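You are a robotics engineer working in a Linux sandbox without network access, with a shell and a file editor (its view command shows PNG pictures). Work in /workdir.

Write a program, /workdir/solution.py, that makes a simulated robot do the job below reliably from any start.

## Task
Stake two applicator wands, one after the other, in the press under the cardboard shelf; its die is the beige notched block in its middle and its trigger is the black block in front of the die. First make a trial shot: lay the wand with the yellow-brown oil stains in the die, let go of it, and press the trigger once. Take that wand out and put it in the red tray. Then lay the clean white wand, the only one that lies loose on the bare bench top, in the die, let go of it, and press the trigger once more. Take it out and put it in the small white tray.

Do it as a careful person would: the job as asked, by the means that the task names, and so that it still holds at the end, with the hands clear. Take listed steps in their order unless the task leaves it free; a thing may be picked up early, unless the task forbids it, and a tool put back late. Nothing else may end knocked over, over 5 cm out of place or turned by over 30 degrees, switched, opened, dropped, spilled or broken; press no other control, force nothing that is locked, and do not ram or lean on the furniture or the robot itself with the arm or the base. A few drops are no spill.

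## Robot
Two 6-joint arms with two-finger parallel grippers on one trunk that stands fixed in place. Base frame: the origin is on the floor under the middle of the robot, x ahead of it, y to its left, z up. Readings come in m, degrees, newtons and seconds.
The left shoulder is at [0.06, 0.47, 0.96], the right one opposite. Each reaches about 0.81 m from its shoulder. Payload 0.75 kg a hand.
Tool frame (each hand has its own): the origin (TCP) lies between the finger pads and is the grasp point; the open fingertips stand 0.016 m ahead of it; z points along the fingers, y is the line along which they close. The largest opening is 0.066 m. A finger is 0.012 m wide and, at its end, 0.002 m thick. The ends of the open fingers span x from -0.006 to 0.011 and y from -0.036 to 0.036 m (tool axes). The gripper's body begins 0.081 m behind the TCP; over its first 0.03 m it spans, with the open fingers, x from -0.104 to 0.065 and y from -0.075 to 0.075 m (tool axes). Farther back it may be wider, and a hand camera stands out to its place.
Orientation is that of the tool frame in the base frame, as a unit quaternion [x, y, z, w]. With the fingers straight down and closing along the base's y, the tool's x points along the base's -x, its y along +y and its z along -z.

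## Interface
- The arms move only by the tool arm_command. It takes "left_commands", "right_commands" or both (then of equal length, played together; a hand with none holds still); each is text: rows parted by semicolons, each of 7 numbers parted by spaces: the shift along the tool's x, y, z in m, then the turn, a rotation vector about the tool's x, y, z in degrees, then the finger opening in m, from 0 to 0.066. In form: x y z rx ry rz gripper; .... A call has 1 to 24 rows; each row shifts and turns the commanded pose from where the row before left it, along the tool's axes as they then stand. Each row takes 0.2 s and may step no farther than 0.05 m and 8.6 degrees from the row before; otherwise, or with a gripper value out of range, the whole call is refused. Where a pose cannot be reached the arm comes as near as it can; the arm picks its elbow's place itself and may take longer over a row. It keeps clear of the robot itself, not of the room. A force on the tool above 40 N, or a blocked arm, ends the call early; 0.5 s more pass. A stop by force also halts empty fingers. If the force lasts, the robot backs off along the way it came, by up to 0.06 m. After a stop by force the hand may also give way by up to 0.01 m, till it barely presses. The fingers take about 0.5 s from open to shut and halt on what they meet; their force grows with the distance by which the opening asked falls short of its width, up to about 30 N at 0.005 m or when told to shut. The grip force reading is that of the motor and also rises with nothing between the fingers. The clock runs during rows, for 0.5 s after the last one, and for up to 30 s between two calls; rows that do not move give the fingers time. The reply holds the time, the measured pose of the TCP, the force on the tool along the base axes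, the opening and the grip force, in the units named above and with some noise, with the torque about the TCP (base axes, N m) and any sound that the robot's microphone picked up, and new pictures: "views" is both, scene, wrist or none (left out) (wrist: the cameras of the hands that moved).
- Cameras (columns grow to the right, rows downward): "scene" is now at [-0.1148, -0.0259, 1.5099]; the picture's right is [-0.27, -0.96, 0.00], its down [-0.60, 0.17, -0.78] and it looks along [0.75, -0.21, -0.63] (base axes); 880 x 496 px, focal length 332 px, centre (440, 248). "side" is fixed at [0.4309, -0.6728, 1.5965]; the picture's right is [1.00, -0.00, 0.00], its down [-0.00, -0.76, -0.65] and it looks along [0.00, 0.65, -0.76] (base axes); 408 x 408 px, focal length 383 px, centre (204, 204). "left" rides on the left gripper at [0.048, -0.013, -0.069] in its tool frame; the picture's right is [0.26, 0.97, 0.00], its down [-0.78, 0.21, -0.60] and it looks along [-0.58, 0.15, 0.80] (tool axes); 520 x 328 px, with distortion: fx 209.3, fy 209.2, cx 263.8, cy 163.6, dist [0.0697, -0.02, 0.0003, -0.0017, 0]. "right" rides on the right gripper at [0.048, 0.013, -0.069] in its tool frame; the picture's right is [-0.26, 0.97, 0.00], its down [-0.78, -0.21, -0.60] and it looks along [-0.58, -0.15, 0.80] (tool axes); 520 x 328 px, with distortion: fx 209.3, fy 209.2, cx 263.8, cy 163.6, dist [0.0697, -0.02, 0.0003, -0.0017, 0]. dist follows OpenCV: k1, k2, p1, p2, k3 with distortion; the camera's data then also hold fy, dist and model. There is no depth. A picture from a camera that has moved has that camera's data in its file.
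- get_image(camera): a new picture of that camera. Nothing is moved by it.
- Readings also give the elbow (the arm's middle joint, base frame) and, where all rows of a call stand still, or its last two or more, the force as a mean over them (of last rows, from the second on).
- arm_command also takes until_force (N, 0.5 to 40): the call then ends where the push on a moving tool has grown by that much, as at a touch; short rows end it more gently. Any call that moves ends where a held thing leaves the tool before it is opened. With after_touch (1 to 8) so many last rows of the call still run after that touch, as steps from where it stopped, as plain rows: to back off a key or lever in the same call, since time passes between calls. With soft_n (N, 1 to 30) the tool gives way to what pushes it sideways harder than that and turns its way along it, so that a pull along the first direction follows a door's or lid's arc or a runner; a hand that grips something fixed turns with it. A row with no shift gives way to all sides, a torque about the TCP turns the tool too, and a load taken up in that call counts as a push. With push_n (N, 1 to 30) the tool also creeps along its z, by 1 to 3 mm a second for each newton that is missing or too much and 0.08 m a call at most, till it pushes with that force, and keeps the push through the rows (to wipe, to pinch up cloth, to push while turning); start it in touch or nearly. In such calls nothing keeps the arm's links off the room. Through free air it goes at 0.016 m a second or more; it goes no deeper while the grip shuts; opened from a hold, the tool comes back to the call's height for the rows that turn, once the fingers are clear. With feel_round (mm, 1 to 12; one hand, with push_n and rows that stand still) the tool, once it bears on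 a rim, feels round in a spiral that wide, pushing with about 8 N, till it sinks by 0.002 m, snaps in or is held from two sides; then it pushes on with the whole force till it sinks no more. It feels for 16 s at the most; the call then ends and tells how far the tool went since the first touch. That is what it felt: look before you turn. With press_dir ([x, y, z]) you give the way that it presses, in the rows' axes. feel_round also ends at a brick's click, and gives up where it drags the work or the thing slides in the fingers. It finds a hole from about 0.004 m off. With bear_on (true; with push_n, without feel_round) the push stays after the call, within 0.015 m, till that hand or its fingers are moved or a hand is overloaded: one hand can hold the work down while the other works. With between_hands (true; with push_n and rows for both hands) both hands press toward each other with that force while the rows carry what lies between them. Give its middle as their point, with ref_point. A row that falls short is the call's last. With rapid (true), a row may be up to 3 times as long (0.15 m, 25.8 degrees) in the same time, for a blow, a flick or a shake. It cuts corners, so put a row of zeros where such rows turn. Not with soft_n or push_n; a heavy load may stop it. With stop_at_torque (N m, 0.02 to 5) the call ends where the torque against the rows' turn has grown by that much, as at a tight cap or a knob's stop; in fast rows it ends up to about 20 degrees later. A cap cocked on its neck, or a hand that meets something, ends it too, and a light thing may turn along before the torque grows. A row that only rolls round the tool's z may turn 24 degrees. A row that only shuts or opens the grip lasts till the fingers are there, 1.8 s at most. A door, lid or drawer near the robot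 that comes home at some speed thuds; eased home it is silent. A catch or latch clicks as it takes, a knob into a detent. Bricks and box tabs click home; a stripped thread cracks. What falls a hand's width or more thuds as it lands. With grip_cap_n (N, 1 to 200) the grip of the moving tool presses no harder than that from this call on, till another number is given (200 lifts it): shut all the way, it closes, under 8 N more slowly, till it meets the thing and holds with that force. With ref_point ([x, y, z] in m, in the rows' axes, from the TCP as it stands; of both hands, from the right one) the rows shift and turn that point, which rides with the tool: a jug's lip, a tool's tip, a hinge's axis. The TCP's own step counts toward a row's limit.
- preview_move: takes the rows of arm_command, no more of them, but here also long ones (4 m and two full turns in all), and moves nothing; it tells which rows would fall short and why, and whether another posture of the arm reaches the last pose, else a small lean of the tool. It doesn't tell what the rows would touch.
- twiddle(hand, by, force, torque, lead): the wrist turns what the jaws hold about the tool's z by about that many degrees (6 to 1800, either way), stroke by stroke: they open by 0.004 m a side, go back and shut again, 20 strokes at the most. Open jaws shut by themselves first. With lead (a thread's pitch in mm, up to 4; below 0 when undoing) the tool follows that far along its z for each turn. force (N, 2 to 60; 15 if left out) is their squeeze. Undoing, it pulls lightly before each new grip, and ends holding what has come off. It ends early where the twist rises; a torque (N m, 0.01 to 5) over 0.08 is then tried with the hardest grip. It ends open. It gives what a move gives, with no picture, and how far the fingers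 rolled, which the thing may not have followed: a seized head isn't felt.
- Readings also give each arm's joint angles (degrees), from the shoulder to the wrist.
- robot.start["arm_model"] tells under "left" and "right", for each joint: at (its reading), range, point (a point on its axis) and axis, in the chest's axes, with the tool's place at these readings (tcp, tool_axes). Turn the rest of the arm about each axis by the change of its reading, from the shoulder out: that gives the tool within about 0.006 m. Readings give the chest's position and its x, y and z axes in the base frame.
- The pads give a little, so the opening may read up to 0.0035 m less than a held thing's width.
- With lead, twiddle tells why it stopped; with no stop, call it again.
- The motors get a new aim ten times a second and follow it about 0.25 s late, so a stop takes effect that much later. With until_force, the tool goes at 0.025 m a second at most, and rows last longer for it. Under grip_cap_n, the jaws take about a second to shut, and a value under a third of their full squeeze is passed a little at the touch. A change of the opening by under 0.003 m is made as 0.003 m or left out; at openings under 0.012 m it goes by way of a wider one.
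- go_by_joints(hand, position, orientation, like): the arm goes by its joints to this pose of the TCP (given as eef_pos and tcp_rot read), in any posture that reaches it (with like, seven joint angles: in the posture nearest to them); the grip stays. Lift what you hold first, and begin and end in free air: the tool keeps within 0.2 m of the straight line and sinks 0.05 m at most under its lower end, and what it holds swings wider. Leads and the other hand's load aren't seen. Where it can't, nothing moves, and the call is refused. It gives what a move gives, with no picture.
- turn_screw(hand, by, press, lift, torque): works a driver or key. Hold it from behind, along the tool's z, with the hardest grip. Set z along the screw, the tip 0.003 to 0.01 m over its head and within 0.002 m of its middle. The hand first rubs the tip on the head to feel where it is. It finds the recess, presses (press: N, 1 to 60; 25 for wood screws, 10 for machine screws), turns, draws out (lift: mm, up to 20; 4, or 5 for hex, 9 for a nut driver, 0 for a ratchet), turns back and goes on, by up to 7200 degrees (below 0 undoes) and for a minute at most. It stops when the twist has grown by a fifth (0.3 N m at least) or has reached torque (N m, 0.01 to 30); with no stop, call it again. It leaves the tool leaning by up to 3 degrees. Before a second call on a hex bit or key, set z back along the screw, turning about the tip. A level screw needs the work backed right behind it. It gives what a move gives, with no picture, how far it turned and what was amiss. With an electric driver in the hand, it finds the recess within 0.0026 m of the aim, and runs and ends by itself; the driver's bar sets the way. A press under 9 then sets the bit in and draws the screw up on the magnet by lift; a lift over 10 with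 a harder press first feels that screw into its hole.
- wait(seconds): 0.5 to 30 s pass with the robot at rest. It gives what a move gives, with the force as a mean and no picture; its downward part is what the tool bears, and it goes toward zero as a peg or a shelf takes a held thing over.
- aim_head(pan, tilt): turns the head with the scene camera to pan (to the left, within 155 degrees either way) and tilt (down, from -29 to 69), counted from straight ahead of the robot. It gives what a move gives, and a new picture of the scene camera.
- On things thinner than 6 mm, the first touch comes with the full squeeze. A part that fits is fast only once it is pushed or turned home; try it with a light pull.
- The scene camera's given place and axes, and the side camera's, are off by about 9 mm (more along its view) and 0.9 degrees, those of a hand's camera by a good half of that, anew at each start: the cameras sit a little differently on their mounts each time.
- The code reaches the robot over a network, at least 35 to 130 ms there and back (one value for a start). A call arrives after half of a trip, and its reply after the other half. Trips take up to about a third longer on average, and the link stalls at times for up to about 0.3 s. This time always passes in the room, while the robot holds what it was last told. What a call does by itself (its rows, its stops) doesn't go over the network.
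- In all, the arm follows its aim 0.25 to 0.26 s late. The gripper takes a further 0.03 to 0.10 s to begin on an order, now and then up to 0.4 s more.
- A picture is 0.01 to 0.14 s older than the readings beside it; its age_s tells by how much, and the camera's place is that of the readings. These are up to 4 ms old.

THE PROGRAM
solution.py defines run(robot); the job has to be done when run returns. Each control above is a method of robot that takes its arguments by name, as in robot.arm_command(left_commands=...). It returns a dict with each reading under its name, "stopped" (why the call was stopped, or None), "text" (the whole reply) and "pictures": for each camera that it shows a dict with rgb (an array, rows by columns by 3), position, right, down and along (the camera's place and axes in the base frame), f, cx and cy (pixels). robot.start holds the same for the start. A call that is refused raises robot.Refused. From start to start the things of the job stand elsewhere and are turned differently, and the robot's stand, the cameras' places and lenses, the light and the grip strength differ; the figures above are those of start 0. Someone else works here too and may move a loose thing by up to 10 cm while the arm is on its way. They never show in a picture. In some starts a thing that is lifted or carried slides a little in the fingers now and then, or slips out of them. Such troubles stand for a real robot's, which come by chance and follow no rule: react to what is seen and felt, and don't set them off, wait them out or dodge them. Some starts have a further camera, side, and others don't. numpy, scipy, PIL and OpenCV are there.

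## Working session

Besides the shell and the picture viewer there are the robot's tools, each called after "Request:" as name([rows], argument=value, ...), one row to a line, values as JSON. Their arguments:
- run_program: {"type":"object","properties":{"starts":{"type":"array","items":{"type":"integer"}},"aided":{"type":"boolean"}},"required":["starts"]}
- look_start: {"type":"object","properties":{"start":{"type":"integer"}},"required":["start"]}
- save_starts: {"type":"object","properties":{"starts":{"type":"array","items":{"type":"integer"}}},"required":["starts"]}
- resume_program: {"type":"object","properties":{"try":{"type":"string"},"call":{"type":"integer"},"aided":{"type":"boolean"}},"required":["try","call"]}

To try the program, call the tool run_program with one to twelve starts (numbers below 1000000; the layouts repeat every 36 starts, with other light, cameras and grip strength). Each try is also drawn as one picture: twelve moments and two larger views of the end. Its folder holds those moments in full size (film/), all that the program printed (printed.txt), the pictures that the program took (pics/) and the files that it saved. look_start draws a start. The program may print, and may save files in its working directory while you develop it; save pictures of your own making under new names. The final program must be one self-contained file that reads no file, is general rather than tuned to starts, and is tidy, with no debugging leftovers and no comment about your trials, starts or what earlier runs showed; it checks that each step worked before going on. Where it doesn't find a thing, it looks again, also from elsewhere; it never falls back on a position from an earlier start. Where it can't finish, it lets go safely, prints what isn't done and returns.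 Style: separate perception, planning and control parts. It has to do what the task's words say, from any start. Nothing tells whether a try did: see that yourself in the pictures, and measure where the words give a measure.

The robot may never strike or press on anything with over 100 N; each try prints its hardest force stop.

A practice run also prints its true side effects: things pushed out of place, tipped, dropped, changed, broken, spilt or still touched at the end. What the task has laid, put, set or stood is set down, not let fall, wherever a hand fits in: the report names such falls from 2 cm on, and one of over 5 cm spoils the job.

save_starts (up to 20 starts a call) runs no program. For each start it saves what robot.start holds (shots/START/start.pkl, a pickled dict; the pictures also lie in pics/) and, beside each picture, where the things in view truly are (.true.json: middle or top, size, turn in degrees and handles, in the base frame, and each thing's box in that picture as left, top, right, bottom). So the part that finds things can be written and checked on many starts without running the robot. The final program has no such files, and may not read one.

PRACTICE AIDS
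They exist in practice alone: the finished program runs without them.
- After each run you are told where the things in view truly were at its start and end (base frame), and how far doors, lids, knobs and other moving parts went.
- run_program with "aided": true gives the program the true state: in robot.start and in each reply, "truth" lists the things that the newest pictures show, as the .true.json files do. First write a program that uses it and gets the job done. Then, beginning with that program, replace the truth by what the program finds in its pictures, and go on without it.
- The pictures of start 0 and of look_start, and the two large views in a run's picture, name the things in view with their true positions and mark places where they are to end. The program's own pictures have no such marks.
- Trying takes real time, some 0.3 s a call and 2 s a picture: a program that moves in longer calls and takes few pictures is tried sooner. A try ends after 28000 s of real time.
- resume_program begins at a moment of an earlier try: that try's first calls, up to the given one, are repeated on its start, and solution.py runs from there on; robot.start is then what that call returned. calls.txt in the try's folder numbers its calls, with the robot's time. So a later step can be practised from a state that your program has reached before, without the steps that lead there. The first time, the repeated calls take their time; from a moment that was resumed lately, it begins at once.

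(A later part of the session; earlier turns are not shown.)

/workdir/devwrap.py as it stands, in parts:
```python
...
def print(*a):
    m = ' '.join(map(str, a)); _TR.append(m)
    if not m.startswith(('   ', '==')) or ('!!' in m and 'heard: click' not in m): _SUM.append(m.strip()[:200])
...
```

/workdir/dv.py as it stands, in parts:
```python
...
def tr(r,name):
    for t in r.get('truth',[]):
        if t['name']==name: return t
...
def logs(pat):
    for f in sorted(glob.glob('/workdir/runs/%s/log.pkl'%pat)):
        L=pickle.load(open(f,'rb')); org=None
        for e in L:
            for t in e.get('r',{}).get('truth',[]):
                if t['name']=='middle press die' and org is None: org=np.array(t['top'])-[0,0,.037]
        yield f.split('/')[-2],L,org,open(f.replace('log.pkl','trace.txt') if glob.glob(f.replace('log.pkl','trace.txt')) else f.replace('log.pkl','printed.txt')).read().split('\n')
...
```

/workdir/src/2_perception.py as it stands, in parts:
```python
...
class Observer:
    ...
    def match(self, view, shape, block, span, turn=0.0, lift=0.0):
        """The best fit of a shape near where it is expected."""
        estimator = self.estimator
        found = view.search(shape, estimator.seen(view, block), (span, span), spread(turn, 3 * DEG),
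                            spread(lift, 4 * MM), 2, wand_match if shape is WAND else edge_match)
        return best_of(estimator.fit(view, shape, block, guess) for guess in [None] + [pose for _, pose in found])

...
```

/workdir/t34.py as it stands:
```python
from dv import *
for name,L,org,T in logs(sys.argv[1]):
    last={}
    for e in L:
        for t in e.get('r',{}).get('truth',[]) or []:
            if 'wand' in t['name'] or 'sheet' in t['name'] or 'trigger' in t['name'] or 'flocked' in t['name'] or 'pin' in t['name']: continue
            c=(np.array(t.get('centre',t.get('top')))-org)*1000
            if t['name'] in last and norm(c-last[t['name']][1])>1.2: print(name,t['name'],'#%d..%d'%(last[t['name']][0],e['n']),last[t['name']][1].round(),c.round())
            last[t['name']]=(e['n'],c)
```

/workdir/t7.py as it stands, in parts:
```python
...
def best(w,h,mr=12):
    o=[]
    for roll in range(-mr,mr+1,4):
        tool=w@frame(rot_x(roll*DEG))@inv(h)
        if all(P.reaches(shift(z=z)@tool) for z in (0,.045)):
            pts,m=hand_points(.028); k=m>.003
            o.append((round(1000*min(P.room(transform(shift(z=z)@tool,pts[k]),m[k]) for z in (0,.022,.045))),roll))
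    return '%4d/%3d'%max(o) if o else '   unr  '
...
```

Request:
run_program(starts=[1001,2002,3003,4004,5005,6006,7007,8008,9009,10010], aided=true)

```text
start 1001: the program ran to its end; ended at 475 s after 238 calls; force stops 0; side effects: none; picture: runs/021_start1001/film.png
truly, at the start (base frame, m): oil-stained wand middle [0.465, -0.297, 0.759], turned 0.0 degrees; middle press die top [0.485, 0.007, 0.787], turned -90.0 degrees; middle press trigger middle [0.474, -0.005, 0.785], slid to -0.0 (shut 0.0, open 0.003); reject tray middle [0.579, -0.33, 0.767], turned -23.0 degrees; applicator wand middle [0.495, 0.316, 0.759], turned -71.0 degrees; weighing tray middle [0.6, 0.385, 0.76], turned 0.0 degrees; staking pin middle [0.511, -0.072, 0.796], slid to -0.0 (shut 0.0, open 0.006); staking pin middle [0.511, 0.061, 0.796], slid to -0.0 (shut 0.0, open 0.006); flocked tip middle [0.461, 0.305, 0.759], turned -71.0 degrees; wand stem middle [0.696, 0.052, 0.905], turned 146.0 degrees; wand stem middle [0.696, 0.169, 0.905], turned 128.0 degrees
truly, at the end (base frame, m): oil-stained wand middle [0.587, -0.313, 0.763], turned 77.0 degrees; middle press die top [0.485, 0.007, 0.787], turned -90.0 degrees; middle press trigger middle [0.474, -0.005, 0.785], slid to -0.0 (shut 0.0, open 0.003); reject tray middle [0.579, -0.33, 0.767], turned -23.0 degrees; applicator wand middle [0.583, 0.384, 0.762], turned 96.0 degrees; weighing tray middle [0.6, 0.385, 0.76], turned 0.0 degrees; square bottle cap middle [0.485, 0.427, 0.763], turned -42.0 degrees; masking tape roll middle [0.604, 0.258, 0.803], turned -20.0 degrees; staking pin middle [0.511, -0.072, 0.796], slid to -0.0 (shut 0.0, open 0.006); wide tape roll middle [0.603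, 0.256, 0.772], turned -70.0 degrees; staking pin middle [0.511, 0.061, 0.796], slid to -0.0 (shut 0.0, open 0.006); flocked tip middle [0.617, 0.377, 0.758], turned 94.0 degrees; wand stem middle [0.696, 0.169, 0.905], turned 128.0 degrees; fan head middle [0.542, 0.622, 0.878], turned to -0.0 degrees (shut 0.0, open 45.0); fan rotor middle [0.542, 0.628, 0.88], turned to 0.0 degrees (shut 0.0, open 360.0); tissue pack middle [0.617, 0.502, 0.767], turned -8.0 degrees
truly, parts that move: middle press trigger slides from 0 (shut) to 3 (open) mm: -0 at the start, -0 to 2.1 on the way, -0 at the end; staking pin slides from 0 (shut) to 6 (open) mm: -0 at the start, -0 to 4.9 on the way, -0 at the end; fan head turns from 0 (shut) to 45 (open) degrees: -0 at the start, -0 to -0 on the way, -0 at the end; fan rotor turns from 0 (shut) to 360 (open) degrees: 0 at the start, 0 to 0 on the way, 0 at the end; middle press air lever turns from 90 (shut) to 0 (open) degrees: 0 at the start, 0 to 0 on the way, 0 at the end; fan switch slides from 0 (shut) to 12 (open) mm: 0 at the start, 0 to 0 on the way, 0 at the end; stapler arm turns from 0 (shut) to 9 (open) degrees: -0 at the start, -0 to -0 on the way, -0 at the end
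die#74 [ 1  1 46] t90 | die#76 [ 1  1 46] t90 | click=True | die#90 [ 2  0 46] t90 | tray#115 [ 102 -320   13] t90 | die#187 [ 1 -1 46] t90 | die#190 [ 1 -1 46] t90 | click=True | die#207 [ 1  0 46] t90 | tray#237 [ 98 377  12] t96 | both wands are staked and in their trays | calls 238 cpu 70

start 2002: the program ran to its end; ended at 444 s after 239 calls; force stops 0; side effects: none; picture: runs/021_start2002/film.png
truly, at the start (base frame, m): oil-stained wand middle [0.515, -0.347, 0.759], turned 0.0 degrees; middle press die top [0.535, -0.043, 0.787], turned -90.0 degrees; middle press trigger middle [0.524, -0.055, 0.785], slid to -0.0 (shut 0.0, open 0.003); reject tray middle [0.609, -0.352, 0.767], turned -77.0 degrees; applicator wand middle [0.545, 0.266, 0.759], turned -71.0 degrees; weighing tray middle [0.65, 0.335, 0.76], turned 0.0 degrees; flocked tip middle [0.511, 0.255, 0.759], turned -71.0 degrees; masking tape roll middle [0.654, 0.208, 0.803], turned -20.0 degrees; square bottle cap middle [0.535, 0.377, 0.763], turned -42.0 degrees; staking pin middle [0.561, -0.122, 0.796], slid to -0.0 (shut 0.0, open 0.006); wide tape roll middle [0.653, 0.206, 0.772], turned -70.0 degrees; wand stem middle [0.746, 0.119, 0.905], turned 128.0 degrees; wand stem middle [0.758, 0.069, 0.905], turned 118.0 degrees; wand stem middle [0.744, 0.095, 0.905], turned -72.0 degrees; wand stem middle [0.746, 0.002, 0.905], turned 146.0 degrees
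truly, at the end (base frame, m): oil-stained wand middle [0.601, -0.357, 0.762], turned 111.0 degrees; middle press die top [0.535, -0.043, 0.787], turned -90.0 degrees; middle press trigger middle [0.524, -0.055, 0.785], slid to -0.0 (shut 0.0, open 0.003); reject tray middle [0.611, -0.352, 0.767], turned -78.0 degrees; applicator wand middle [0.63, 0.34, 0.763], turned 88.0 degrees; weighing tray middle [0.649, 0.335, 0.76], turned 0.0 degrees; square bottle cap middle [0.535, 0.377, 0.763], turned -42.0 degrees; masking tape roll middle [0.654, 0.208, 0.803], turned -20.0 degrees; wide tape roll middle [0.653, 0.206, 0.772], turned -70.0 degrees; staking pin middle [0.561, 0.011, 0.796], slid to -0.0 (shut 0.0, open 0.006); flocked tip middle [0.665, 0.339, 0.763], turned 90.0 degrees; wand stem middle [0.746, 0.119, 0.905], turned 128.0 degrees; fan head middle [0.592, 0.572, 0.878], turned to -0.0 degrees (shut 0.0, open 45.0); fan rotor middle [0.592, 0.578, 0.88], turned to 0.0 degrees (shut 0.0, open 360.0); tissue pack middle [0.667, 0.452, 0.767], turned -8.0 degrees; wand stem middle [0.744, 0.095, 0.905], turned -72.0 degrees
truly, parts that move: middle press trigger slides from 0 (shut) to 3 (open) mm: -0 at the start, -0 to 3 on the way, -0 at the end; staking pin slides from 0 (shut) to 6 (open) mm: -0 at the start, -0 to 4.9 on the way, -0 at the end; fan head turns from 0 (shut) to 45 (open) degrees: -0 at the start, -0 to -0 on the way, -0 at the end; fan rotor turns from 0 (shut) to 360 (open) degrees: 0 at the start, 0 to 0 on the way, 0 at the end; middle press air lever turns from 90 (shut) to 0 (open) degrees: 0 at the start, 0 to 0 on the way, 0 at the end; fan switch slides from 0 (shut) to 12 (open) mm: 0 at the start, 0 to 0 on the way, 0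 at the end
die#73 [ 1  1 46] t90 | die#75 [ 1  1 46] t90 | click=True | die#89 [ 1  1 46] t90 | tray#115 [  66 -314   12] t97 | die#191 [ 2 -1 46] t90 | die#194 [ 2 -1 46] t90 | click=True | die#210 [ 2  0 46] t90 | tray#238 [ 95 383  13] t90 | both wands are staked and in their trays | calls 239 cpu 65

start 3003: the program ran to its end; ended at 467 s after 240 calls; force stops 0; side effects: none; picture: runs/021_start3003/film.png
truly, at the start (base frame, m): oil-stained wand middle [0.515, -0.297, 0.759], turned 0.0 degrees; middle press die top [0.535, 0.007, 0.787], turned -90.0 degrees; middle press trigger middle [0.524, -0.005, 0.785], slid to -0.0 (shut 0.0, open 0.003); reject tray middle [0.716, -0.408, 0.767], turned 14.0 degrees; applicator wand middle [0.545, 0.316, 0.759], turned -71.0 degrees; weighing tray middle [0.65, 0.385, 0.76], turned 0.0 degrees; staking pin middle [0.561, -0.072, 0.796], slid to -0.0 (shut 0.0, open 0.006); flocked tip middle [0.511, 0.305, 0.759], turned -71.0 degrees; wand stem middle [0.746, 0.052, 0.905], turned 146.0 degrees; masking tape roll middle [0.654, 0.258, 0.803], turned -20.0 degrees; wand stem middle [0.746, 0.169, 0.905], turned 128.0 degrees; wide tape roll middle [0.653, 0.256, 0.772], turned -70.0 degrees; wand stem middle [0.771, 0.051, 0.905], turned 178.0 degrees; square bottle cap middle [0.535, 0.427, 0.763], turned -42.0 degrees; wand stem middle [0.758, 0.119, 0.905], turned 118.0 degrees; wand stem middle [0.744, 0.145, 0.905], turned -72.0 degrees
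truly, at the end (base frame, m): middle press die top [0.535, 0.007, 0.787], turned -90.0 degrees; middle press trigger middle [0.524, -0.005, 0.785], slid to -0.0 (shut 0.0, open 0.003); reject tray middle [0.713, -0.407, 0.767], turned 14.0 degrees; applicator wand middle [0.639, 0.377, 0.762], turned 101.0 degrees; weighing tray middle [0.65, 0.385, 0.76], turned 0.0 degrees; square bottle cap middle [0.535, 0.427, 0.763], turned -42.0 degrees; masking tape roll middle [0.654, 0.258, 0.803], turned -20.0 degrees; wide tape roll middle [0.653, 0.256, 0.772], turned -70.0 degrees; staking pin middle [0.561, 0.061, 0.796], slid to -0.0 (shut 0.0, open 0.006); flocked tip middle [0.674, 0.372, 0.758], turned 99.0 degrees; wand stem middle [0.746, 0.169, 0.905], turned 128.0 degrees; fan head middle [0.592, 0.622, 0.878], turned to -0.0 degrees (shut 0.0, open 45.0); fan rotor middle [0.592, 0.628, 0.88], turned to 0.0 degrees (shut 0.0, open 360.0); tissue pack middle [0.667, 0.502, 0.767], turned -8.0 degrees; wand stem middle [0.744, 0.145, 0.905], turned -72.0 degrees; wand stem middle [0.758, 0.119, 0.905], turned 118.0 degrees
truly, parts that move: middle press trigger slides from 0 (shut) to 3 (open) mm: -0 at the start, -0 to 2.9 on the way, -0 at the end; staking pin slides from 0 (shut) to 6 (open) mm: -0 at the start, -0 to 4.9 on the way, -0 at the end; fan head turns from 0 (shut) to 45 (open) degrees: -0 at the start, -0 to -0 on the way, -0 at the end; fan rotor turns from 0 (shut) to 360 (open) degrees: 0 at the start, 0 to 0 on the way, 0 at the end; middle press air lever turns from 90 (shut) to 0 (open) degrees: 0 at the start, 0 to 0 on the way, 0 at the end; fan switch slides from 0 (shut) to 12 (open) mm: 0 at the start, 0 to 0 on the way, 0 at the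 end
die#73 [ 2  0 46] t90 | die#75 [ 2  0 46] t90 | click=True | die#90 [ 2  0 46] t90 | tray#115 [ 189 -424   13] t90 | die#191 [ 1 -2 46] t90 | die#194 [ 1 -2 46] t90 | click=True | die#210 [ 1  0 46] t90 | tray#239 [104 370  12] t96 | both wands are staked and in their trays | calls 240 cpu 64

start 4004: the program ran to its end; ended at 431 s after 230 calls; force stops 0; side effects: none; picture: runs/021_start4004/film.png
truly, at the start (base frame, m): oil-stained wand middle [0.515, -0.347, 0.759], turned 0.0 degrees; middle press die top [0.535, -0.043, 0.787], turned -90.0 degrees; middle press trigger middle [0.524, -0.055, 0.785], slid to -0.0 (shut 0.0, open 0.003); reject tray middle [0.714, -0.452, 0.767], turned 142.0 degrees; applicator wand middle [0.545, 0.266, 0.759], turned -71.0 degrees; weighing tray middle [0.65, 0.335, 0.76], turned 0.0 degrees; staking pin middle [0.561, 0.011, 0.796], slid to -0.0 (shut 0.0, open 0.006); staking pin middle [0.561, -0.122, 0.796], slid to -0.0 (shut 0.0, open 0.006); flocked tip middle [0.511, 0.255, 0.759], turned -71.0 degrees; masking tape roll middle [0.654, 0.208, 0.803], turned -20.0 degrees; wand stem middle [0.746, 0.119, 0.905], turned 128.0 degrees; wide tape roll middle [0.653, 0.206, 0.772], turned -70.0 degrees; wand stem middle [0.758, 0.069, 0.905], turned 118.0 degrees; wand stem middle [0.746, 0.002, 0.905], turned 146.0 degrees; square bottle cap middle [0.535, 0.377, 0.763], turned -42.0 degrees; wand stem middle [0.744, 0.095, 0.905], turned -72.0 degrees
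truly, at the end (base frame, m): oil-stained wand middle [0.718, -0.443, 0.763], turned 81.0 degrees; middle press die top [0.535, -0.043, 0.787], turned -90.0 degrees; middle press trigger middle [0.524, -0.055, 0.785], slid to -0.0 (shut 0.0, open 0.003); reject tray middle [0.714, -0.452, 0.767], turned 142.0 degrees; applicator wand middle [0.637, 0.338, 0.763], turned 90.0 degrees; weighing tray middle [0.651, 0.335, 0.76], turned 0.0 degrees; square bottle cap middle [0.535, 0.377, 0.763], turned -42.0 degrees; masking tape roll middle [0.654, 0.208, 0.803], turned -20.0 degrees; staking pin middle [0.561, -0.122, 0.796], slid to -0.0 (shut 0.0, open 0.006); wide tape roll middle [0.653, 0.206, 0.772], turned -70.0 degrees; staking pin middle [0.561, 0.011, 0.796], slid to -0.0 (shut 0.0, open 0.006); flocked tip middle [0.672, 0.337, 0.763], turned 89.0 degrees; fan head middle [0.592, 0.572, 0.878], turned to -0.0 degrees (shut 0.0, open 45.0); wand stem middle [0.746, 0.119, 0.905], turned 128.0 degrees; fan rotor middle [0.592, 0.578, 0.88], turned to 0.0 degrees (shut 0.0, open 360.0); tissue pack middle [0.667, 0.452, 0.767], turned -8.0 degrees
truly, parts that move: middle press trigger slides from 0 (shut) to 3 (open) mm: -0 at the start, -0 to 2.2 on the way, -0 at the end; staking pin slides from 0 (shut) to 6 (open) mm: -0 at the start, -0 to 4.9 on the way, -0 at the end; fan head turns from 0 (shut) to 45 (open) degrees: -0 at the start, -0 to -0 on the way, -0 at the end; fan rotor turns from 0 (shut) to 360 (open) degrees: 0 at the start, 0 to 0 on the way, 0 at the end; middle press air lever turns from 90 (shut) to 0 (open) degrees: 0 at the start, 0 to 0 on the way, 0 at the end; fan switch slides from 0 (shut) to 12 (open) mm: 0 at the start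, 0 to 0 on the way, 0 at the end
die#70 [ 2  0 46] t90 | die#72 [ 2  0 46] t90 | click=True | die#85 [ 1  0 46] t90 | tray#112 [ 183 -400   13] t90 | die#185 [ 2  0 46] t90 | die#188 [ 2  0 46] t90 | click=True | die#203 [ 2  0 46] t90 | tray#229 [102 381  13] t90 | both wands are staked and in their trays | calls 230 cpu 55

start 5005: the program ran to its end; ended at 432 s after 237 calls; force stops 0; side effects: none; picture: runs/021_start5005/film.png
truly, at the start (base frame, m): oil-stained wand middle [0.465, -0.347, 0.759], turned 0.0 degrees; middle press die top [0.485, -0.043, 0.787], turned -90.0 degrees; middle press trigger middle [0.474, -0.055, 0.785], slid to -0.0 (shut 0.0, open 0.003); reject tray middle [0.658, -0.48, 0.767], turned -9.0 degrees; applicator wand middle [0.495, 0.266, 0.759], turned -71.0 degrees; weighing tray middle [0.6, 0.335, 0.76], turned 0.0 degrees; staking pin middle [0.511, 0.011, 0.796], slid to -0.0 (shut 0.0, open 0.006); flocked tip middle [0.461, 0.255, 0.759], turned -71.0 degrees; wand stem middle [0.696, 0.002, 0.905], turned 146.0 degrees; wand stem middle [0.696, 0.119, 0.905], turned 128.0 degrees; masking tape roll middle [0.604, 0.208, 0.803], turned -20.0 degrees; wand stem middle [0.708, 0.069, 0.905], turned 118.0 degrees; wand stem middle [0.721, 0.001, 0.905], turned 178.0 degrees
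truly, at the end (base frame, m): oil-stained wand middle [0.664, -0.483, 0.763], turned 81.0 degrees; middle press die top [0.485, -0.043, 0.787], turned -90.0 degrees; middle press trigger middle [0.474, -0.055, 0.785], slid to -0.0 (shut 0.0, open 0.003); reject tray middle [0.658, -0.48, 0.767], turned -9.0 degrees; applicator wand middle [0.573, 0.334, 0.763], turned 87.0 degrees; weighing tray middle [0.599, 0.335, 0.76], turned 1.0 degrees; square bottle cap middle [0.485, 0.377, 0.763], turned -42.0 degrees; masking tape roll middle [0.604, 0.208, 0.803], turned -20.0 degrees; wide tape roll middle [0.603, 0.206, 0.772], turned -70.0 degrees; staking pin middle [0.511, 0.011, 0.796], slid to -0.0 (shut 0.0, open 0.006); flocked tip middle [0.608, 0.333, 0.763], turned 85.0 degrees; wand stem middle [0.696, 0.119, 0.905], turned 128.0 degrees; fan head middle [0.542, 0.572, 0.878], turned to -0.0 degrees (shut 0.0, open 45.0); tissue pack middle [0.617, 0.452, 0.767], turned -8.0 degrees; wand stem middle [0.694, 0.095, 0.905], turned -72.0 degrees; wand stem middle [0.708, 0.069, 0.905], turned 118.0 degrees
truly, parts that move: middle press trigger slides from 0 (shut) to 3 (open) mm: -0 at the start, -0 to 3 on the way, -0 at the end; staking pin slides from 0 (shut) to 6 (open) mm: -0 at the start, -0 to 5.4 on the way, -0 at the end; fan head turns from 0 (shut) to 45 (open) degrees: -0 at the start, -0 to -0 on the way, -0 at the end; fan rotor turns from 0 (shut) to 360 (open) degrees: 0 at the start, 0 to 0 on the way, 0 at the end; middle press air lever turns from 90 (shut) to 0 (open) degrees: 0 at the start, 0 to 0 on the way, 0 at the end; fan switch slides from 0 (shut) to 12 (open) mm: 0 at the start, 0 to 0 on the way, 0 at the end
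die#70 [ 1 -1 46] t90 | die#72 [ 1 -1 46] t90 | click=True | die#87 [ 1  0 46] t90 | tray#114 [ 179 -440   13] t90 | die#192 [ 2  0 46] t90 | die#195 [ 2  0 46] t90 | click=True | die#210 [ 2  0 46] t90 | tray#236 [ 88 377  13] t90 | both wands are staked and in their trays | calls 237 cpu 61

start 6006: the program ran to its end; ended at 459 s after 241 calls; force stops 0; side effects: none; picture: runs/021_start6006/film.png
truly, at the start (base frame, m): oil-stained wand middle [0.515, -0.347, 0.759], turned 0.0 degrees; middle press die top [0.535, -0.043, 0.787], turned -90.0 degrees; middle press trigger middle [0.524, -0.055, 0.785], slid to -0.0 (shut 0.0, open 0.003); reject tray middle [0.619, -0.45, 0.767], turned 80.0 degrees; applicator wand middle [0.545, 0.266, 0.759], turned -71.0 degrees; weighing tray middle [0.65, 0.335, 0.76], turned 0.0 degrees; flocked tip middle [0.511, 0.255, 0.759], turned -71.0 degrees; flocked tip middle [0.515, -0.382, 0.759], turned 0.0 degrees; masking tape roll middle [0.654, 0.208, 0.803], turned -20.0 degrees; square bottle cap middle [0.535, 0.377, 0.763], turned -42.0 degrees; wide tape roll middle [0.653, 0.206, 0.772], turned -70.0 degrees; wand stem middle [0.746, 0.119, 0.905], turned 128.0 degrees
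truly, at the end (base frame, m): oil-stained wand middle [0.615, -0.44, 0.763], turned -132.0 degrees; middle press die top [0.535, -0.043, 0.787], turned -90.0 degrees; middle press trigger middle [0.524, -0.055, 0.785], slid to -0.0 (shut 0.0, open 0.003); reject tray middle [0.619, -0.45, 0.767], turned 80.0 degrees; applicator wand middle [0.633, 0.332, 0.762], turned 108.0 degrees; weighing tray middle [0.65, 0.335, 0.76], turned 0.0 degrees; square bottle cap middle [0.535, 0.377, 0.763], turned -42.0 degrees; masking tape roll middle [0.654, 0.208, 0.803], turned -20.0 degrees; wide tape roll middle [0.653, 0.206, 0.772], turned -70.0 degrees; staking pin middle [0.561, 0.011, 0.796], slid to -0.0 (shut 0.0, open 0.006); flocked tip middle [0.668, 0.332, 0.758], turned 108.0 degrees; wand stem middle [0.746, 0.119, 0.905], turned 128.0 degrees; fan head middle [0.592, 0.572, 0.878], turned to -0.0 degrees (shut 0.0, open 45.0); fan rotor middle [0.592, 0.578, 0.88], turned to 0.0 degrees (shut 0.0, open 360.0); wand stem middle [0.744, 0.095, 0.905], turned -72.0 degrees; tissue pack middle [0.667, 0.452, 0.767], turned -8.0 degrees
truly, parts that move: middle press trigger slides from 0 (shut) to 3 (open) mm: -0 at the start, -0 to 2.5 on the way, -0 at the end; fan head turns from 0 (shut) to 45 (open) degrees: -0 at the start, -0 to -0 on the way, -0 at the end; fan rotor turns from 0 (shut) to 360 (open) degrees: 0 at the start, 0 to 0 on the way, 0 at the end; staking pin slides from 0 (shut) to 6 (open) mm: -0 at the start, -0 to 5 on the way, -0 at the end; middle press air lever turns from 90 (shut) to 0 (open) degrees: 0 at the start, 0 to 0 on the way, 0 at the end; fan switch slides from 0 (shut) to 12 (open) mm: 0 at the start, 0 to 0 on the way,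 0 at the end
die#77 [ 2 -2 46] t90 | die#79 [ 2 -2 46] t90 | click=True | die#94 [ 2  0 46] t90 | tray#121 [  80 -397   13] t90 | die#193 [ 1  1 46] t90 | die#196 [ 1  1 46] t90 | click=True | die#211 [ 1  0 46] t90 | tray#240 [ 98 375  12] t96 | both wands are staked and in their trays | calls 241 cpu 67

start 7007: the program ran to its end; ended at 515 s after 250 calls; force stops 0; side effects: none; picture: runs/021_start7007/film.png
truly, at the start (base frame, m): oil-stained wand middle [0.465, -0.347, 0.759], turned 0.0 degrees; middle press die top [0.485, -0.043, 0.787], turned -90.0 degrees; middle press trigger middle [0.474, -0.055, 0.785], slid to -0.0 (shut 0.0, open 0.003); reject tray middle [0.556, -0.486, 0.767], turned -16.0 degrees; applicator wand middle [0.495, 0.266, 0.759], turned -71.0 degrees; weighing tray middle [0.6, 0.335, 0.76], turned 0.0 degrees; staking pin middle [0.511, 0.011, 0.796], slid to -0.0 (shut 0.0, open 0.006); flocked tip middle [0.461, 0.255, 0.759], turned -71.0 degrees; wand stem middle [0.696, 0.119, 0.905], turned 128.0 degrees; wand stem middle [0.696, 0.002, 0.905], turned 146.0 degrees; wand stem middle [0.708, 0.069, 0.905], turned 118.0 degrees; masking tape roll middle [0.604, 0.208, 0.803], turned -20.0 degrees; wand stem middle [0.694, 0.095, 0.905], turned -72.0 degrees; wide tape roll middle [0.603, 0.206, 0.772], turned -70.0 degrees; wand stem middle [0.721, 0.001, 0.905], turned 178.0 degrees; plastic bag middle [0.731, 0.011, 0.912]
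truly, at the end (base frame, m): oil-stained wand middle [0.561, -0.489, 0.762], turned 92.0 degrees; middle press die top [0.485, -0.043, 0.787], turned -90.0 degrees; middle press trigger middle [0.474, -0.055, 0.785], slid to -0.0 (shut 0.0, open 0.003); reject tray middle [0.556, -0.486, 0.767], turned -16.0 degrees; applicator wand middle [0.585, 0.334, 0.763], turned 77.0 degrees; weighing tray middle [0.599, 0.335, 0.76], turned 0.0 degrees; square bottle cap middle [0.485, 0.377, 0.763], turned -42.0 degrees; masking tape roll middle [0.604, 0.208, 0.803], turned -20.0 degrees; wide tape roll middle [0.603, 0.206, 0.772], turned -70.0 degrees; staking pin middle [0.511, 0.011, 0.796], slid to -0.0 (shut 0.0, open 0.006); flocked tip middle [0.619, 0.326, 0.763], turned 76.0 degrees; fan head middle [0.542, 0.572, 0.878], turned to -0.0 degrees (shut 0.0, open 45.0); wand stem middle [0.696, 0.119, 0.905], turned 128.0 degrees; fan rotor middle [0.542, 0.578, 0.88], turned to 0.0 degrees (shut 0.0, open 360.0); tissue pack middle [0.617, 0.452, 0.767], turned -8.0 degrees; wand stem middle [0.694, 0.095, 0.905], turned -72.0 degrees
truly, parts that move: middle press trigger slides from 0 (shut) to 3 (open) mm: -0 at the start, -0 to 2.5 on the way, -0 at the end; staking pin slides from 0 (shut) to 6 (open) mm: -0 at the start, -0 to 4.9 on the way, -0 at the end; fan head turns from 0 (shut) to 45 (open) degrees: -0 at the start, -0 to -0 on the way, -0 at the end; fan rotor turns from 0 (shut) to 360 (open) degrees: 0 at the start, 0 to 0 on the way, 0 at the end; middle press air lever turns from 90 (shut) to 0 (open) degrees: 0 at the start, 0 to 0 on the way, 0 at the end; fan switch slides from 0 (shut) to 12 (open) mm: 0 at the start, 0 to 0 on the way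, 0 at the end
die#75 [ 2  1 46] t90 | die#77 [ 2  1 46] t90 | click=True | die#91 [ 1  0 46] t90 | tray#116 [  76 -446   12] t96 | die#194 [ 1  1 46] t90 | die#197 [ 1  1 46] t90 | die#199 [ 1  1 46] t90 | click=True | die#215 [ 1  1 46] t90 | tray#249 [100 377  13] t90 | both wands are staked and in their trays | calls 250 cpu 72

start 8008: the program ran to its end; ended at 465 s after 241 calls; force stops 0; side effects: none; picture: runs/021_start8008/film.png
truly, at the start (base frame, m): oil-stained wand middle [0.465, -0.347, 0.759], turned 0.0 degrees; middle press die top [0.485, -0.043, 0.787], turned -90.0 degrees; middle press trigger middle [0.474, -0.055, 0.785], slid to -0.0 (shut 0.0, open 0.003); reject tray middle [0.569, -0.374, 0.767], turned 93.0 degrees; applicator wand middle [0.495, 0.266, 0.759], turned -71.0 degrees; weighing tray middle [0.6, 0.335, 0.76], turned 0.0 degrees; staking pin middle [0.511, 0.011, 0.796], slid to -0.0 (shut 0.0, open 0.006); flocked tip middle [0.461, 0.255, 0.759], turned -71.0 degrees; masking tape roll middle [0.604, 0.208, 0.803], turned -20.0 degrees; flocked tip middle [0.465, -0.382, 0.759], turned 0.0 degrees; wand stem middle [0.696, 0.119, 0.905], turned 128.0 degrees; wide tape roll middle [0.603, 0.206, 0.772], turned -70.0 degrees; wand stem middle [0.708, 0.069, 0.905], turned 118.0 degrees; wand stem middle [0.694, 0.095, 0.905], turned -72.0 degrees; wand stem middle [0.696, 0.002, 0.905], turned 146.0 degrees; square bottle cap middle [0.485, 0.377, 0.763], turned -42.0 degrees
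truly, at the end (base frame, m): oil-stained wand middle [0.56, -0.367, 0.763], turned 90.0 degrees; middle press die top [0.485, -0.043, 0.787], turned -90.0 degrees; middle press trigger middle [0.474, -0.055, 0.785], slid to -0.0 (shut 0.0, open 0.003); reject tray middle [0.569, -0.374, 0.767], turned 93.0 degrees; applicator wand middle [0.584, 0.335, 0.762], turned 108.0 degrees; weighing tray middle [0.6, 0.335, 0.76], turned 0.0 degrees; square bottle cap middle [0.485, 0.377, 0.763], turned -42.0 degrees; masking tape roll middle [0.604, 0.208, 0.803], turned -20.0 degrees; wide tape roll middle [0.603, 0.206, 0.772], turned -70.0 degrees; staking pin middle [0.511, 0.011, 0.796], slid to -0.0 (shut 0.0, open 0.006); flocked tip middle [0.619, 0.334, 0.758], turned 109.0 degrees; fan head middle [0.542, 0.572, 0.878], turned to -0.0 degrees (shut 0.0, open 45.0); wand stem middle [0.696, 0.119, 0.905], turned 128.0 degrees; fan rotor middle [0.542, 0.578, 0.88], turned to 0.0 degrees (shut 0.0, open 360.0); tissue pack middle [0.617, 0.452, 0.767], turned -8.0 degrees; wand stem middle [0.694, 0.095, 0.905], turned -72.0 degrees
truly, parts that move: middle press trigger slides from 0 (shut) to 3 (open) mm: -0 at the start, -0 to 3 on the way, -0 at the end; staking pin slides from 0 (shut) to 6 (open) mm: -0 at the start, -0 to 5 on the way, -0 at the end; fan head turns from 0 (shut) to 45 (open) degrees: -0 at the start, -0 to -0 on the way, -0 at the end; fan rotor turns from 0 (shut) to 360 (open) degrees: 0 at the start, 0 to 0 on the way, 0 at the end; middle press air lever turns from 90 (shut) to 0 (open) degrees: 0 at the start, 0 to 0 on the way, 0 at the end; fan switch slides from 0 (shut) to 12 (open) mm: 0 at the start, 0 to 0 on the way, 0 at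 the end
die#79 [ 2  0 46] t90 | die#81 [ 2  0 46] t90 | click=True | die#95 [ 1  0 46] t90 | tray#120 [  75 -324   13] t90 | die#197 [ 2 -1 46] t90 | die#200 [ 2 -1 46] t90 | click=True | die#216 [ 2  0 46] t90 | tray#240 [ 99 378  12] t96 | both wands are staked and in their trays | calls 241 cpu 66

start 9009: the program ran to its end; ended at 461 s after 242 calls; force stops 0; side effects: none; picture: runs/021_start9009/film.png
truly, at the start (base frame, m): oil-stained wand middle [0.465, -0.347, 0.759], turned 0.0 degrees; middle press die top [0.485, -0.043, 0.787], turned -90.0 degrees; middle press trigger middle [0.474, -0.055, 0.785], slid to -0.0 (shut 0.0, open 0.003); reject tray middle [0.581, -0.401, 0.767], turned -31.0 degrees; applicator wand middle [0.495, 0.266, 0.759], turned -71.0 degrees; weighing tray middle [0.6, 0.335, 0.76], turned 0.0 degrees; flocked tip middle [0.461, 0.255, 0.759], turned -71.0 degrees; staking pin middle [0.511, -0.122, 0.796], slid to -0.0 (shut 0.0, open 0.006); masking tape roll middle [0.604, 0.208, 0.803], turned -20.0 degrees; wide tape roll middle [0.603, 0.206, 0.772], turned -70.0 degrees; wand stem middle [0.696, 0.119, 0.905], turned 128.0 degrees; square bottle cap middle [0.485, 0.377, 0.763], turned -42.0 degrees; wand stem middle [0.708, 0.069, 0.905], turned 118.0 degrees; wand stem middle [0.694, 0.095, 0.905], turned -72.0 degrees; wand stem middle [0.696, 0.002, 0.905], turned 146.0 degrees; wand stem middle [0.752, 0.047, 0.905], turned 86.0 degrees
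truly, at the end (base frame, m): oil-stained wand middle [0.583, -0.402, 0.763], turned 89.0 degrees; middle press die top [0.485, -0.043, 0.787], turned -90.0 degrees; middle press trigger middle [0.474, -0.055, 0.785], slid to -0.0 (shut 0.0, open 0.003); reject tray middle [0.581, -0.401, 0.767], turned -31.0 degrees; applicator wand middle [0.585, 0.34, 0.762], turned -94.0 degrees; weighing tray middle [0.599, 0.335, 0.76], turned 0.0 degrees; square bottle cap middle [0.485, 0.377, 0.763], turned -42.0 degrees; masking tape roll middle [0.604, 0.208, 0.803], turned -20.0 degrees; wide tape roll middle [0.603, 0.206, 0.772], turned -70.0 degrees; staking pin middle [0.511, 0.011, 0.796], slid to -0.0 (shut 0.0, open 0.006); flocked tip middle [0.619, 0.346, 0.759], turned -93.0 degrees; wand stem middle [0.696, 0.119, 0.905], turned 128.0 degrees; fan head middle [0.542, 0.572, 0.878], turned to -0.0 degrees (shut 0.0, open 45.0); tissue pack middle [0.617, 0.452, 0.767], turned -8.0 degrees; wand stem middle [0.694, 0.095, 0.905], turned -72.0 degrees; wand stem middle [0.708, 0.069, 0.905], turned 118.0 degrees
truly, parts that move: middle press trigger slides from 0 (shut) to 3 (open) mm: -0 at the start, -0 to 2.5 on the way, -0 at the end; staking pin slides from 0 (shut) to 6 (open) mm: -0 at the start, -0 to 5.4 on the way, -0 at the end; fan head turns from 0 (shut) to 45 (open) degrees: -0 at the start, -0 to -0 on the way, -0 at the end; fan rotor turns from 0 (shut) to 360 (open) degrees: 0 at the start, 0 to 0 on the way, 0 at the end; middle press air lever turns from 90 (shut) to 0 (open) degrees: 0 at the start, 0 to 0 on the way, 0 at the end; fan switch slides from 0 (shut) to 12 (open) mm: 0 at the start, 0 to 0 on the way, 0 at the end
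die#75 [ 2 -1 46] t90 | die#77 [ 2 -1 46] t90 | click=True | die#91 [ 1  0 46] t90 | tray#116 [  98 -359   13] t90 | die#198 [ 1  1 46] t90 | die#201 [ 1  1 46] t90 | click=True | die#217 [ 1  0 46] t90 | tray#241 [100 383  12] t95 | both wands are staked and in their trays | calls 242 cpu 66

start 10010: the program ran to its end; ended at 494 s after 276 calls; force stops 0; side effects: none; picture: runs/021_start10010/film.png
truly, at the start (base frame, m): oil-stained wand middle [0.515, -0.347, 0.759], turned 0.0 degrees; middle press die top [0.535, -0.043, 0.787], turned -90.0 degrees; middle press trigger middle [0.524, -0.055, 0.785], slid to -0.0 (shut 0.0, open 0.003); reject tray middle [0.647, -0.484, 0.767], turned 63.0 degrees; applicator wand middle [0.545, 0.266, 0.759], turned -71.0 degrees; weighing tray middle [0.65, 0.335, 0.76], turned 0.0 degrees; staking pin middle [0.561, 0.011, 0.796], slid to -0.0 (shut 0.0, open 0.006); flocked tip middle [0.511, 0.255, 0.759], turned -71.0 degrees; staking pin middle [0.561, -0.122, 0.796], slid to -0.0 (shut 0.0, open 0.006); masking tape roll middle [0.654, 0.208, 0.803], turned -20.0 degrees; wide tape roll middle [0.653, 0.206, 0.772], turned -70.0 degrees; square bottle cap middle [0.535, 0.377, 0.763], turned -42.0 degrees; wand stem middle [0.746, 0.119, 0.905], turned 128.0 degrees; wand stem middle [0.758, 0.069, 0.905], turned 118.0 degrees; wand stem middle [0.746, 0.002, 0.905], turned 146.0 degrees; wand stem middle [0.744, 0.095, 0.905], turned -72.0 degrees
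truly, at the end (base frame, m): oil-stained wand middle [0.637, -0.48, 0.763], turned 82.0 degrees; middle press die top [0.535, -0.043, 0.787], turned -90.0 degrees; middle press trigger middle [0.524, -0.055, 0.785], slid to -0.0 (shut 0.0, open 0.003); reject tray middle [0.647, -0.484, 0.767], turned 63.0 degrees; applicator wand middle [0.633, 0.341, 0.763], turned 91.0 degrees; weighing tray middle [0.65, 0.335, 0.76], turned 0.0 degrees; square bottle cap middle [0.535, 0.377, 0.763], turned -42.0 degrees; masking tape roll middle [0.654, 0.208, 0.803], turned -20.0 degrees; wide tape roll middle [0.653, 0.206, 0.772], turned -70.0 degrees; staking pin middle [0.561, 0.011, 0.796], slid to -0.0 (shut 0.0, open 0.006); flocked tip middle [0.668, 0.341, 0.763], turned 90.0 degrees; fan head middle [0.592, 0.572, 0.878], turned to -0.0 degrees (shut 0.0, open 45.0); wand stem middle [0.746, 0.119, 0.905], turned 128.0 degrees; fan rotor middle [0.592, 0.578, 0.88], turned to 0.0 degrees (shut 0.0, open 360.0); tissue pack middle [0.667, 0.452, 0.767], turned -8.0 degrees; wand stem middle [0.744, 0.095, 0.905], turned -72.0 degrees
truly, parts that move: middle press trigger slides from 0 (shut) to 3 (open) mm: -0 at the start, -0 to 3 on the way, -0 at the end; staking pin slides from 0 (shut) to 6 (open) mm: -0 at the start, -0 to 5.5 on the way, -0 at the end; fan head turns from 0 (shut) to 45 (open) degrees: -0 at the start, -0 to -0 on the way, -0 at the end; fan rotor turns from 0 (shut) to 360 (open) degrees: 0 at the start, 0 to 0 on the way, 0 at the end; middle press air lever turns from 90 (shut) to 0 (open) degrees: 0 at the start, 0 to 0 on the way, 0 at the end; fan switch slides from 0 (shut) to 12 (open) mm: 0 at the start, 0 to 0 on the way, 0 at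 the end
die#77 [ 1  1 46] t90 | die#79 [ 1  1 46] t90 | click=True | die#94 [ 1  0 46] t90 | tray#120 [ 102 -437   13] t90 | die#200 [-2 -3 46] t90 | die#228 [ 1  0 46] t90 | die#231 [ 1  0 46] t90 | click=True | die#247 [ 1  0 46] t90 | tray#275 [ 98 384  13] t90 | both wands are staked and in their trays | calls 276 cpu 69
```

```bash
cd /workdir; cp -r src tmp/src_v4; for d in runs/02[01]_*; do echo -n "$(basename $d) $(grep -c 'heard' $d/trace.txt)/$(grep -c '!!' $d/trace.txt)  "; done; echo; grep -h '!!' runs/021_*/trace.txt | sed 's/#[0-9]*//' | sort | uniq -c | sort -rn | head -5 | cut -c1-200; python3 t34.py "021_*" | head -12; cat > t40.py <<'EOF'
import glob,re,collections,sys,numpy as np
A=collections.defaultdict(list)
for f in sorted(glob.glob('runs/%s/trace.txt'%sys.argv[1])):
    sec=''; best={}
    for l in open(f):
        if l.startswith('=='): sec=' '.join(l.split()[1:3])
        m=re.match(r'\s+#(\d+) (lying|press|fing|tray) q([\d.]+)',l)
        if m: k=(sec,m.group(2),int(m.group(1))); best[k]=max(best.get(k,0),float(m.group(3)))
    for k,q in best.items(): A[k[:2]].append((q,f.split('/')[1][4:],k[2]))
for k,v in sorted(A.items()):
    v.sort(); print(k,len(v),'med %.2f'%v[len(v)//2][0],v[:3])
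EOF
python3 t40.py "02[01]_*"
```

```text
020_start36 2/2  020_start40 3/3  020_start41 2/2  020_start47 3/3  020_start64 2/2  020_start67 3/3  021_start1001 2/2  021_start10010 4/4  021_start2002 3/3  021_start3003 2/2  021_start4004 2/2  021_start5005 2/2  021_start6006 2/2  021_start7007 2/2  021_start8008 2/2  021_start9009 3/3  
     24     !! None heard: click
021_start2002 reject tray #25..26 [  74. -309.   17.] [  76. -309.   17.]
021_start3003 reject tray #110..111 [ 181. -415.   17.] [ 178. -414.   17.]
021_start5005 weighing tray #227..228 [116. 378.  10.] [118. 377.  10.]
021_start5005 weighing tray #231..232 [118. 378.  10.] [114. 378.  10.]
('left find_press', 'press') 32 med 0.69 [(0.66, 'start4004', 119), (0.66, 'start47', 114), (0.66, 'start64', 120)]
('left find_tray', 'tray') 82 med 0.94 [(0.25, 'start64', 130), (0.31, 'start64', 126), (0.35, 'start40', 221)]
('left find_wand', 'lying') 16 med 0.93 [(0.86, 'start4004', 125), (0.86, 'start9009', 129), (0.88, 'start1001', 128)]
('left lay_in_die', 'press') 99 med 0.63 [(0.55, 'start10010', 195), (0.55, 'start47', 173), (0.56, 'start10010', 193)]
('left lies_in_tray', 'lying') 19 med 0.69 [(0.57, 'start6006', 236), (0.59, 'start47', 220), (0.6, 'start10010', 271)]
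('left over_die', 'lying') 16 med 0.82 [(0.73, 'start5005', 210), (0.77, 'start40', 204), (0.78, 'start67', 206)]
('left over_die', 'press') 16 med 0.72 [(0.67, 'start3003', 210), (0.68, 'start64', 216), (0.68, 'start9009', 217)]
('left release', 'lying') 17 med 0.79 [(0.66, 'start64', 200), (0.75, 'start7007', 194), (0.77, 'start8008', 197)]
('left release', 'press') 17 med 0.69 [(0.66, 'start64', 200), (0.67, 'start3003', 191), (0.68, 'start1001', 187)]
('left take_from_die', 'lying') 51 med 0.82 [(0.72, 'start2002', 222), (0.74, 'start3003', 218), (0.77, 'start10010', 254)]
('left take_from_die', 'press') 51 med 0.64 [(0.56, 'start2002', 222), (0.56, 'start47', 201), (0.59, 'start47', 198)]
('left take_loose', 'lying') 160 med 0.89 [(0.61, 'start9009', 142), (0.63, 'start4004', 137), (0.64, 'start41', 133)]
('right find_press', 'fing') 2 med 0.67 [(0.41, 'start1001', 6), (0.67, 'start41', 6)]
('right find_press', 'press') 32 med 0.69 [(0.64, 'start67', 10), (0.66, 'start10010', 10), (0.66, 'start4004', 10)]
('right find_tray', 'tray') 58 med 1.00 [(0.72, 'start36', 12), (0.81, 'start47', 98), (0.82, 'start67', 12)]
('right find_wand', 'lying') 16 med 0.89 [(0.85, 'start41', 14), (0.86, 'start64', 14), (0.88, 'start10010', 14)]
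('right lay_in_die', 'press') 99 med 0.67 [(0.57, 'start40', 69), (0.58, 'start10010', 72), (0.59, 'start40', 71)]
('right lies_in_tray', 'lying') 16 med 0.93 [(0.65, 'start67', 112), (0.87, 'start40', 112), (0.87, 'start9009', 114)]
('right over_die', 'lying') 17 med 0.73 [(0.68, 'start36', 88), (0.68, 'start47', 85), (0.7, 'start4004', 85)]
('right over_die', 'press') 18 med 0.73 [(0.66, 'start7007', 203), (0.69, 'start40', 90), (0.7, 'start67', 87)]
('right press_trigger', 'lying') 32 med 0.75 [(0.47, 'start7007', 197), (0.57, 'start3003', 194), (0.61, 'start5005', 195)]
('right press_trigger', 'press') 63 med 0.67 [(0.61, 'start67', 193), (0.62, 'start41', 188), (0.62, 'start47', 73)]
('right release', 'lying') 16 med 0.73 [(0.68, 'start4004', 70), (0.69, 'start8008', 79), (0.7, 'start1001', 74)]
('right release', 'press') 16 med 0.71 [(0.64, 'start40', 75), (0.65, 'start6006', 77), (0.68, 'start1001', 74)]
('right take_from_die', 'lying') 48 med 0.75 [(0.62, 'start64', 97), (0.64, 'start47', 93), (0.65, 'start67', 96)]
('right take_from_die', 'press') 48 med 0.67 [(0.64, 'start40', 98), (0.64, 'start6006', 100), (0.64, 'start6006', 105)]
('right take_loose', 'lying') 160 med 0.91 [(0.57, 'start8008', 29), (0.58, 'start8008', 25), (0.61, 'start9009', 26)]
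```

```bash
cd /workdir; for d in 020_start40 020_start47 020_start67 021_start10010 021_start2002 021_start9009; do echo "$d: $(grep -E '^==|heard' runs/$d/trace.txt | grep -B1 heard | grep -v '^--' | tr -d '\n' | sed 's/ !! None heard: click/ CLICK/g; s/  */ /g')"; done; cat > t41.py <<'EOF'
from dv import *
name,L,org,T=next(logs(sys.argv[1])); R=eval(sys.argv[2]); side=sys.argv[3]
for e in L:
    if 'r' in e and e['n'] in R:
        r=e['r']; t=tr(r,'middle press trigger'); w=tr(r,'oil-stained wand' if side=='right' else 'applicator wand'); pins=[{k:v for k,v in p.items() if k not in('name','box','centre','size','top','yaw','tilt')} for p in r.get('truth',[]) if p['name']=='staking pin']
        ms=[k[:-9] for k in e['args'] if k.endswith('_commands')][0]
        print(e['n'],ms,'t%.1f'%r['time'],(np.array(r[ms+'_eef_pos'])*1000).round(1),np.round(r[ms+'_contact_force']),'gap%.0f'%(1000*r[ms+'_opening']),t and {k:v for k,v in t.items() if k not in('name','box','centre','size','top','yaw','tilt')},w and ((np.array(w['centre'])-org)*1000).round(),'CLICK' if 'click' in r['text'] else '')
EOF
```

```text
020_start40: == right release #71 #72 CLICK== right press_trigger #75 #86 CLICK== right press_trigger #187 #199 CLICK
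020_start47: == right press_trigger #69 #81 CLICK== left release #173 #174 CLICK== right press_trigger #178 #188 CLICK
020_start67: == right press_trigger #71 #83 CLICK== left release #184 #185 CLICK== right press_trigger #189 #201 CLICK
021_start10010: == right lay_in_die #54 #69 CLICK== right press_trigger #77 #90 CLICK== left lay_in_die #176 #192 CLICK== right press_trigger #229 #242 CLICK
021_start2002: == right press_trigger #73 #85 CLICK== left release #187 #189 CLICK== right press_trigger #192 #205 CLICK
021_start9009: == right press_trigger #75 #87 CLICK== left lay_in_die #173 #191 CLICK== right press_trigger #199 #212 CLICK
```

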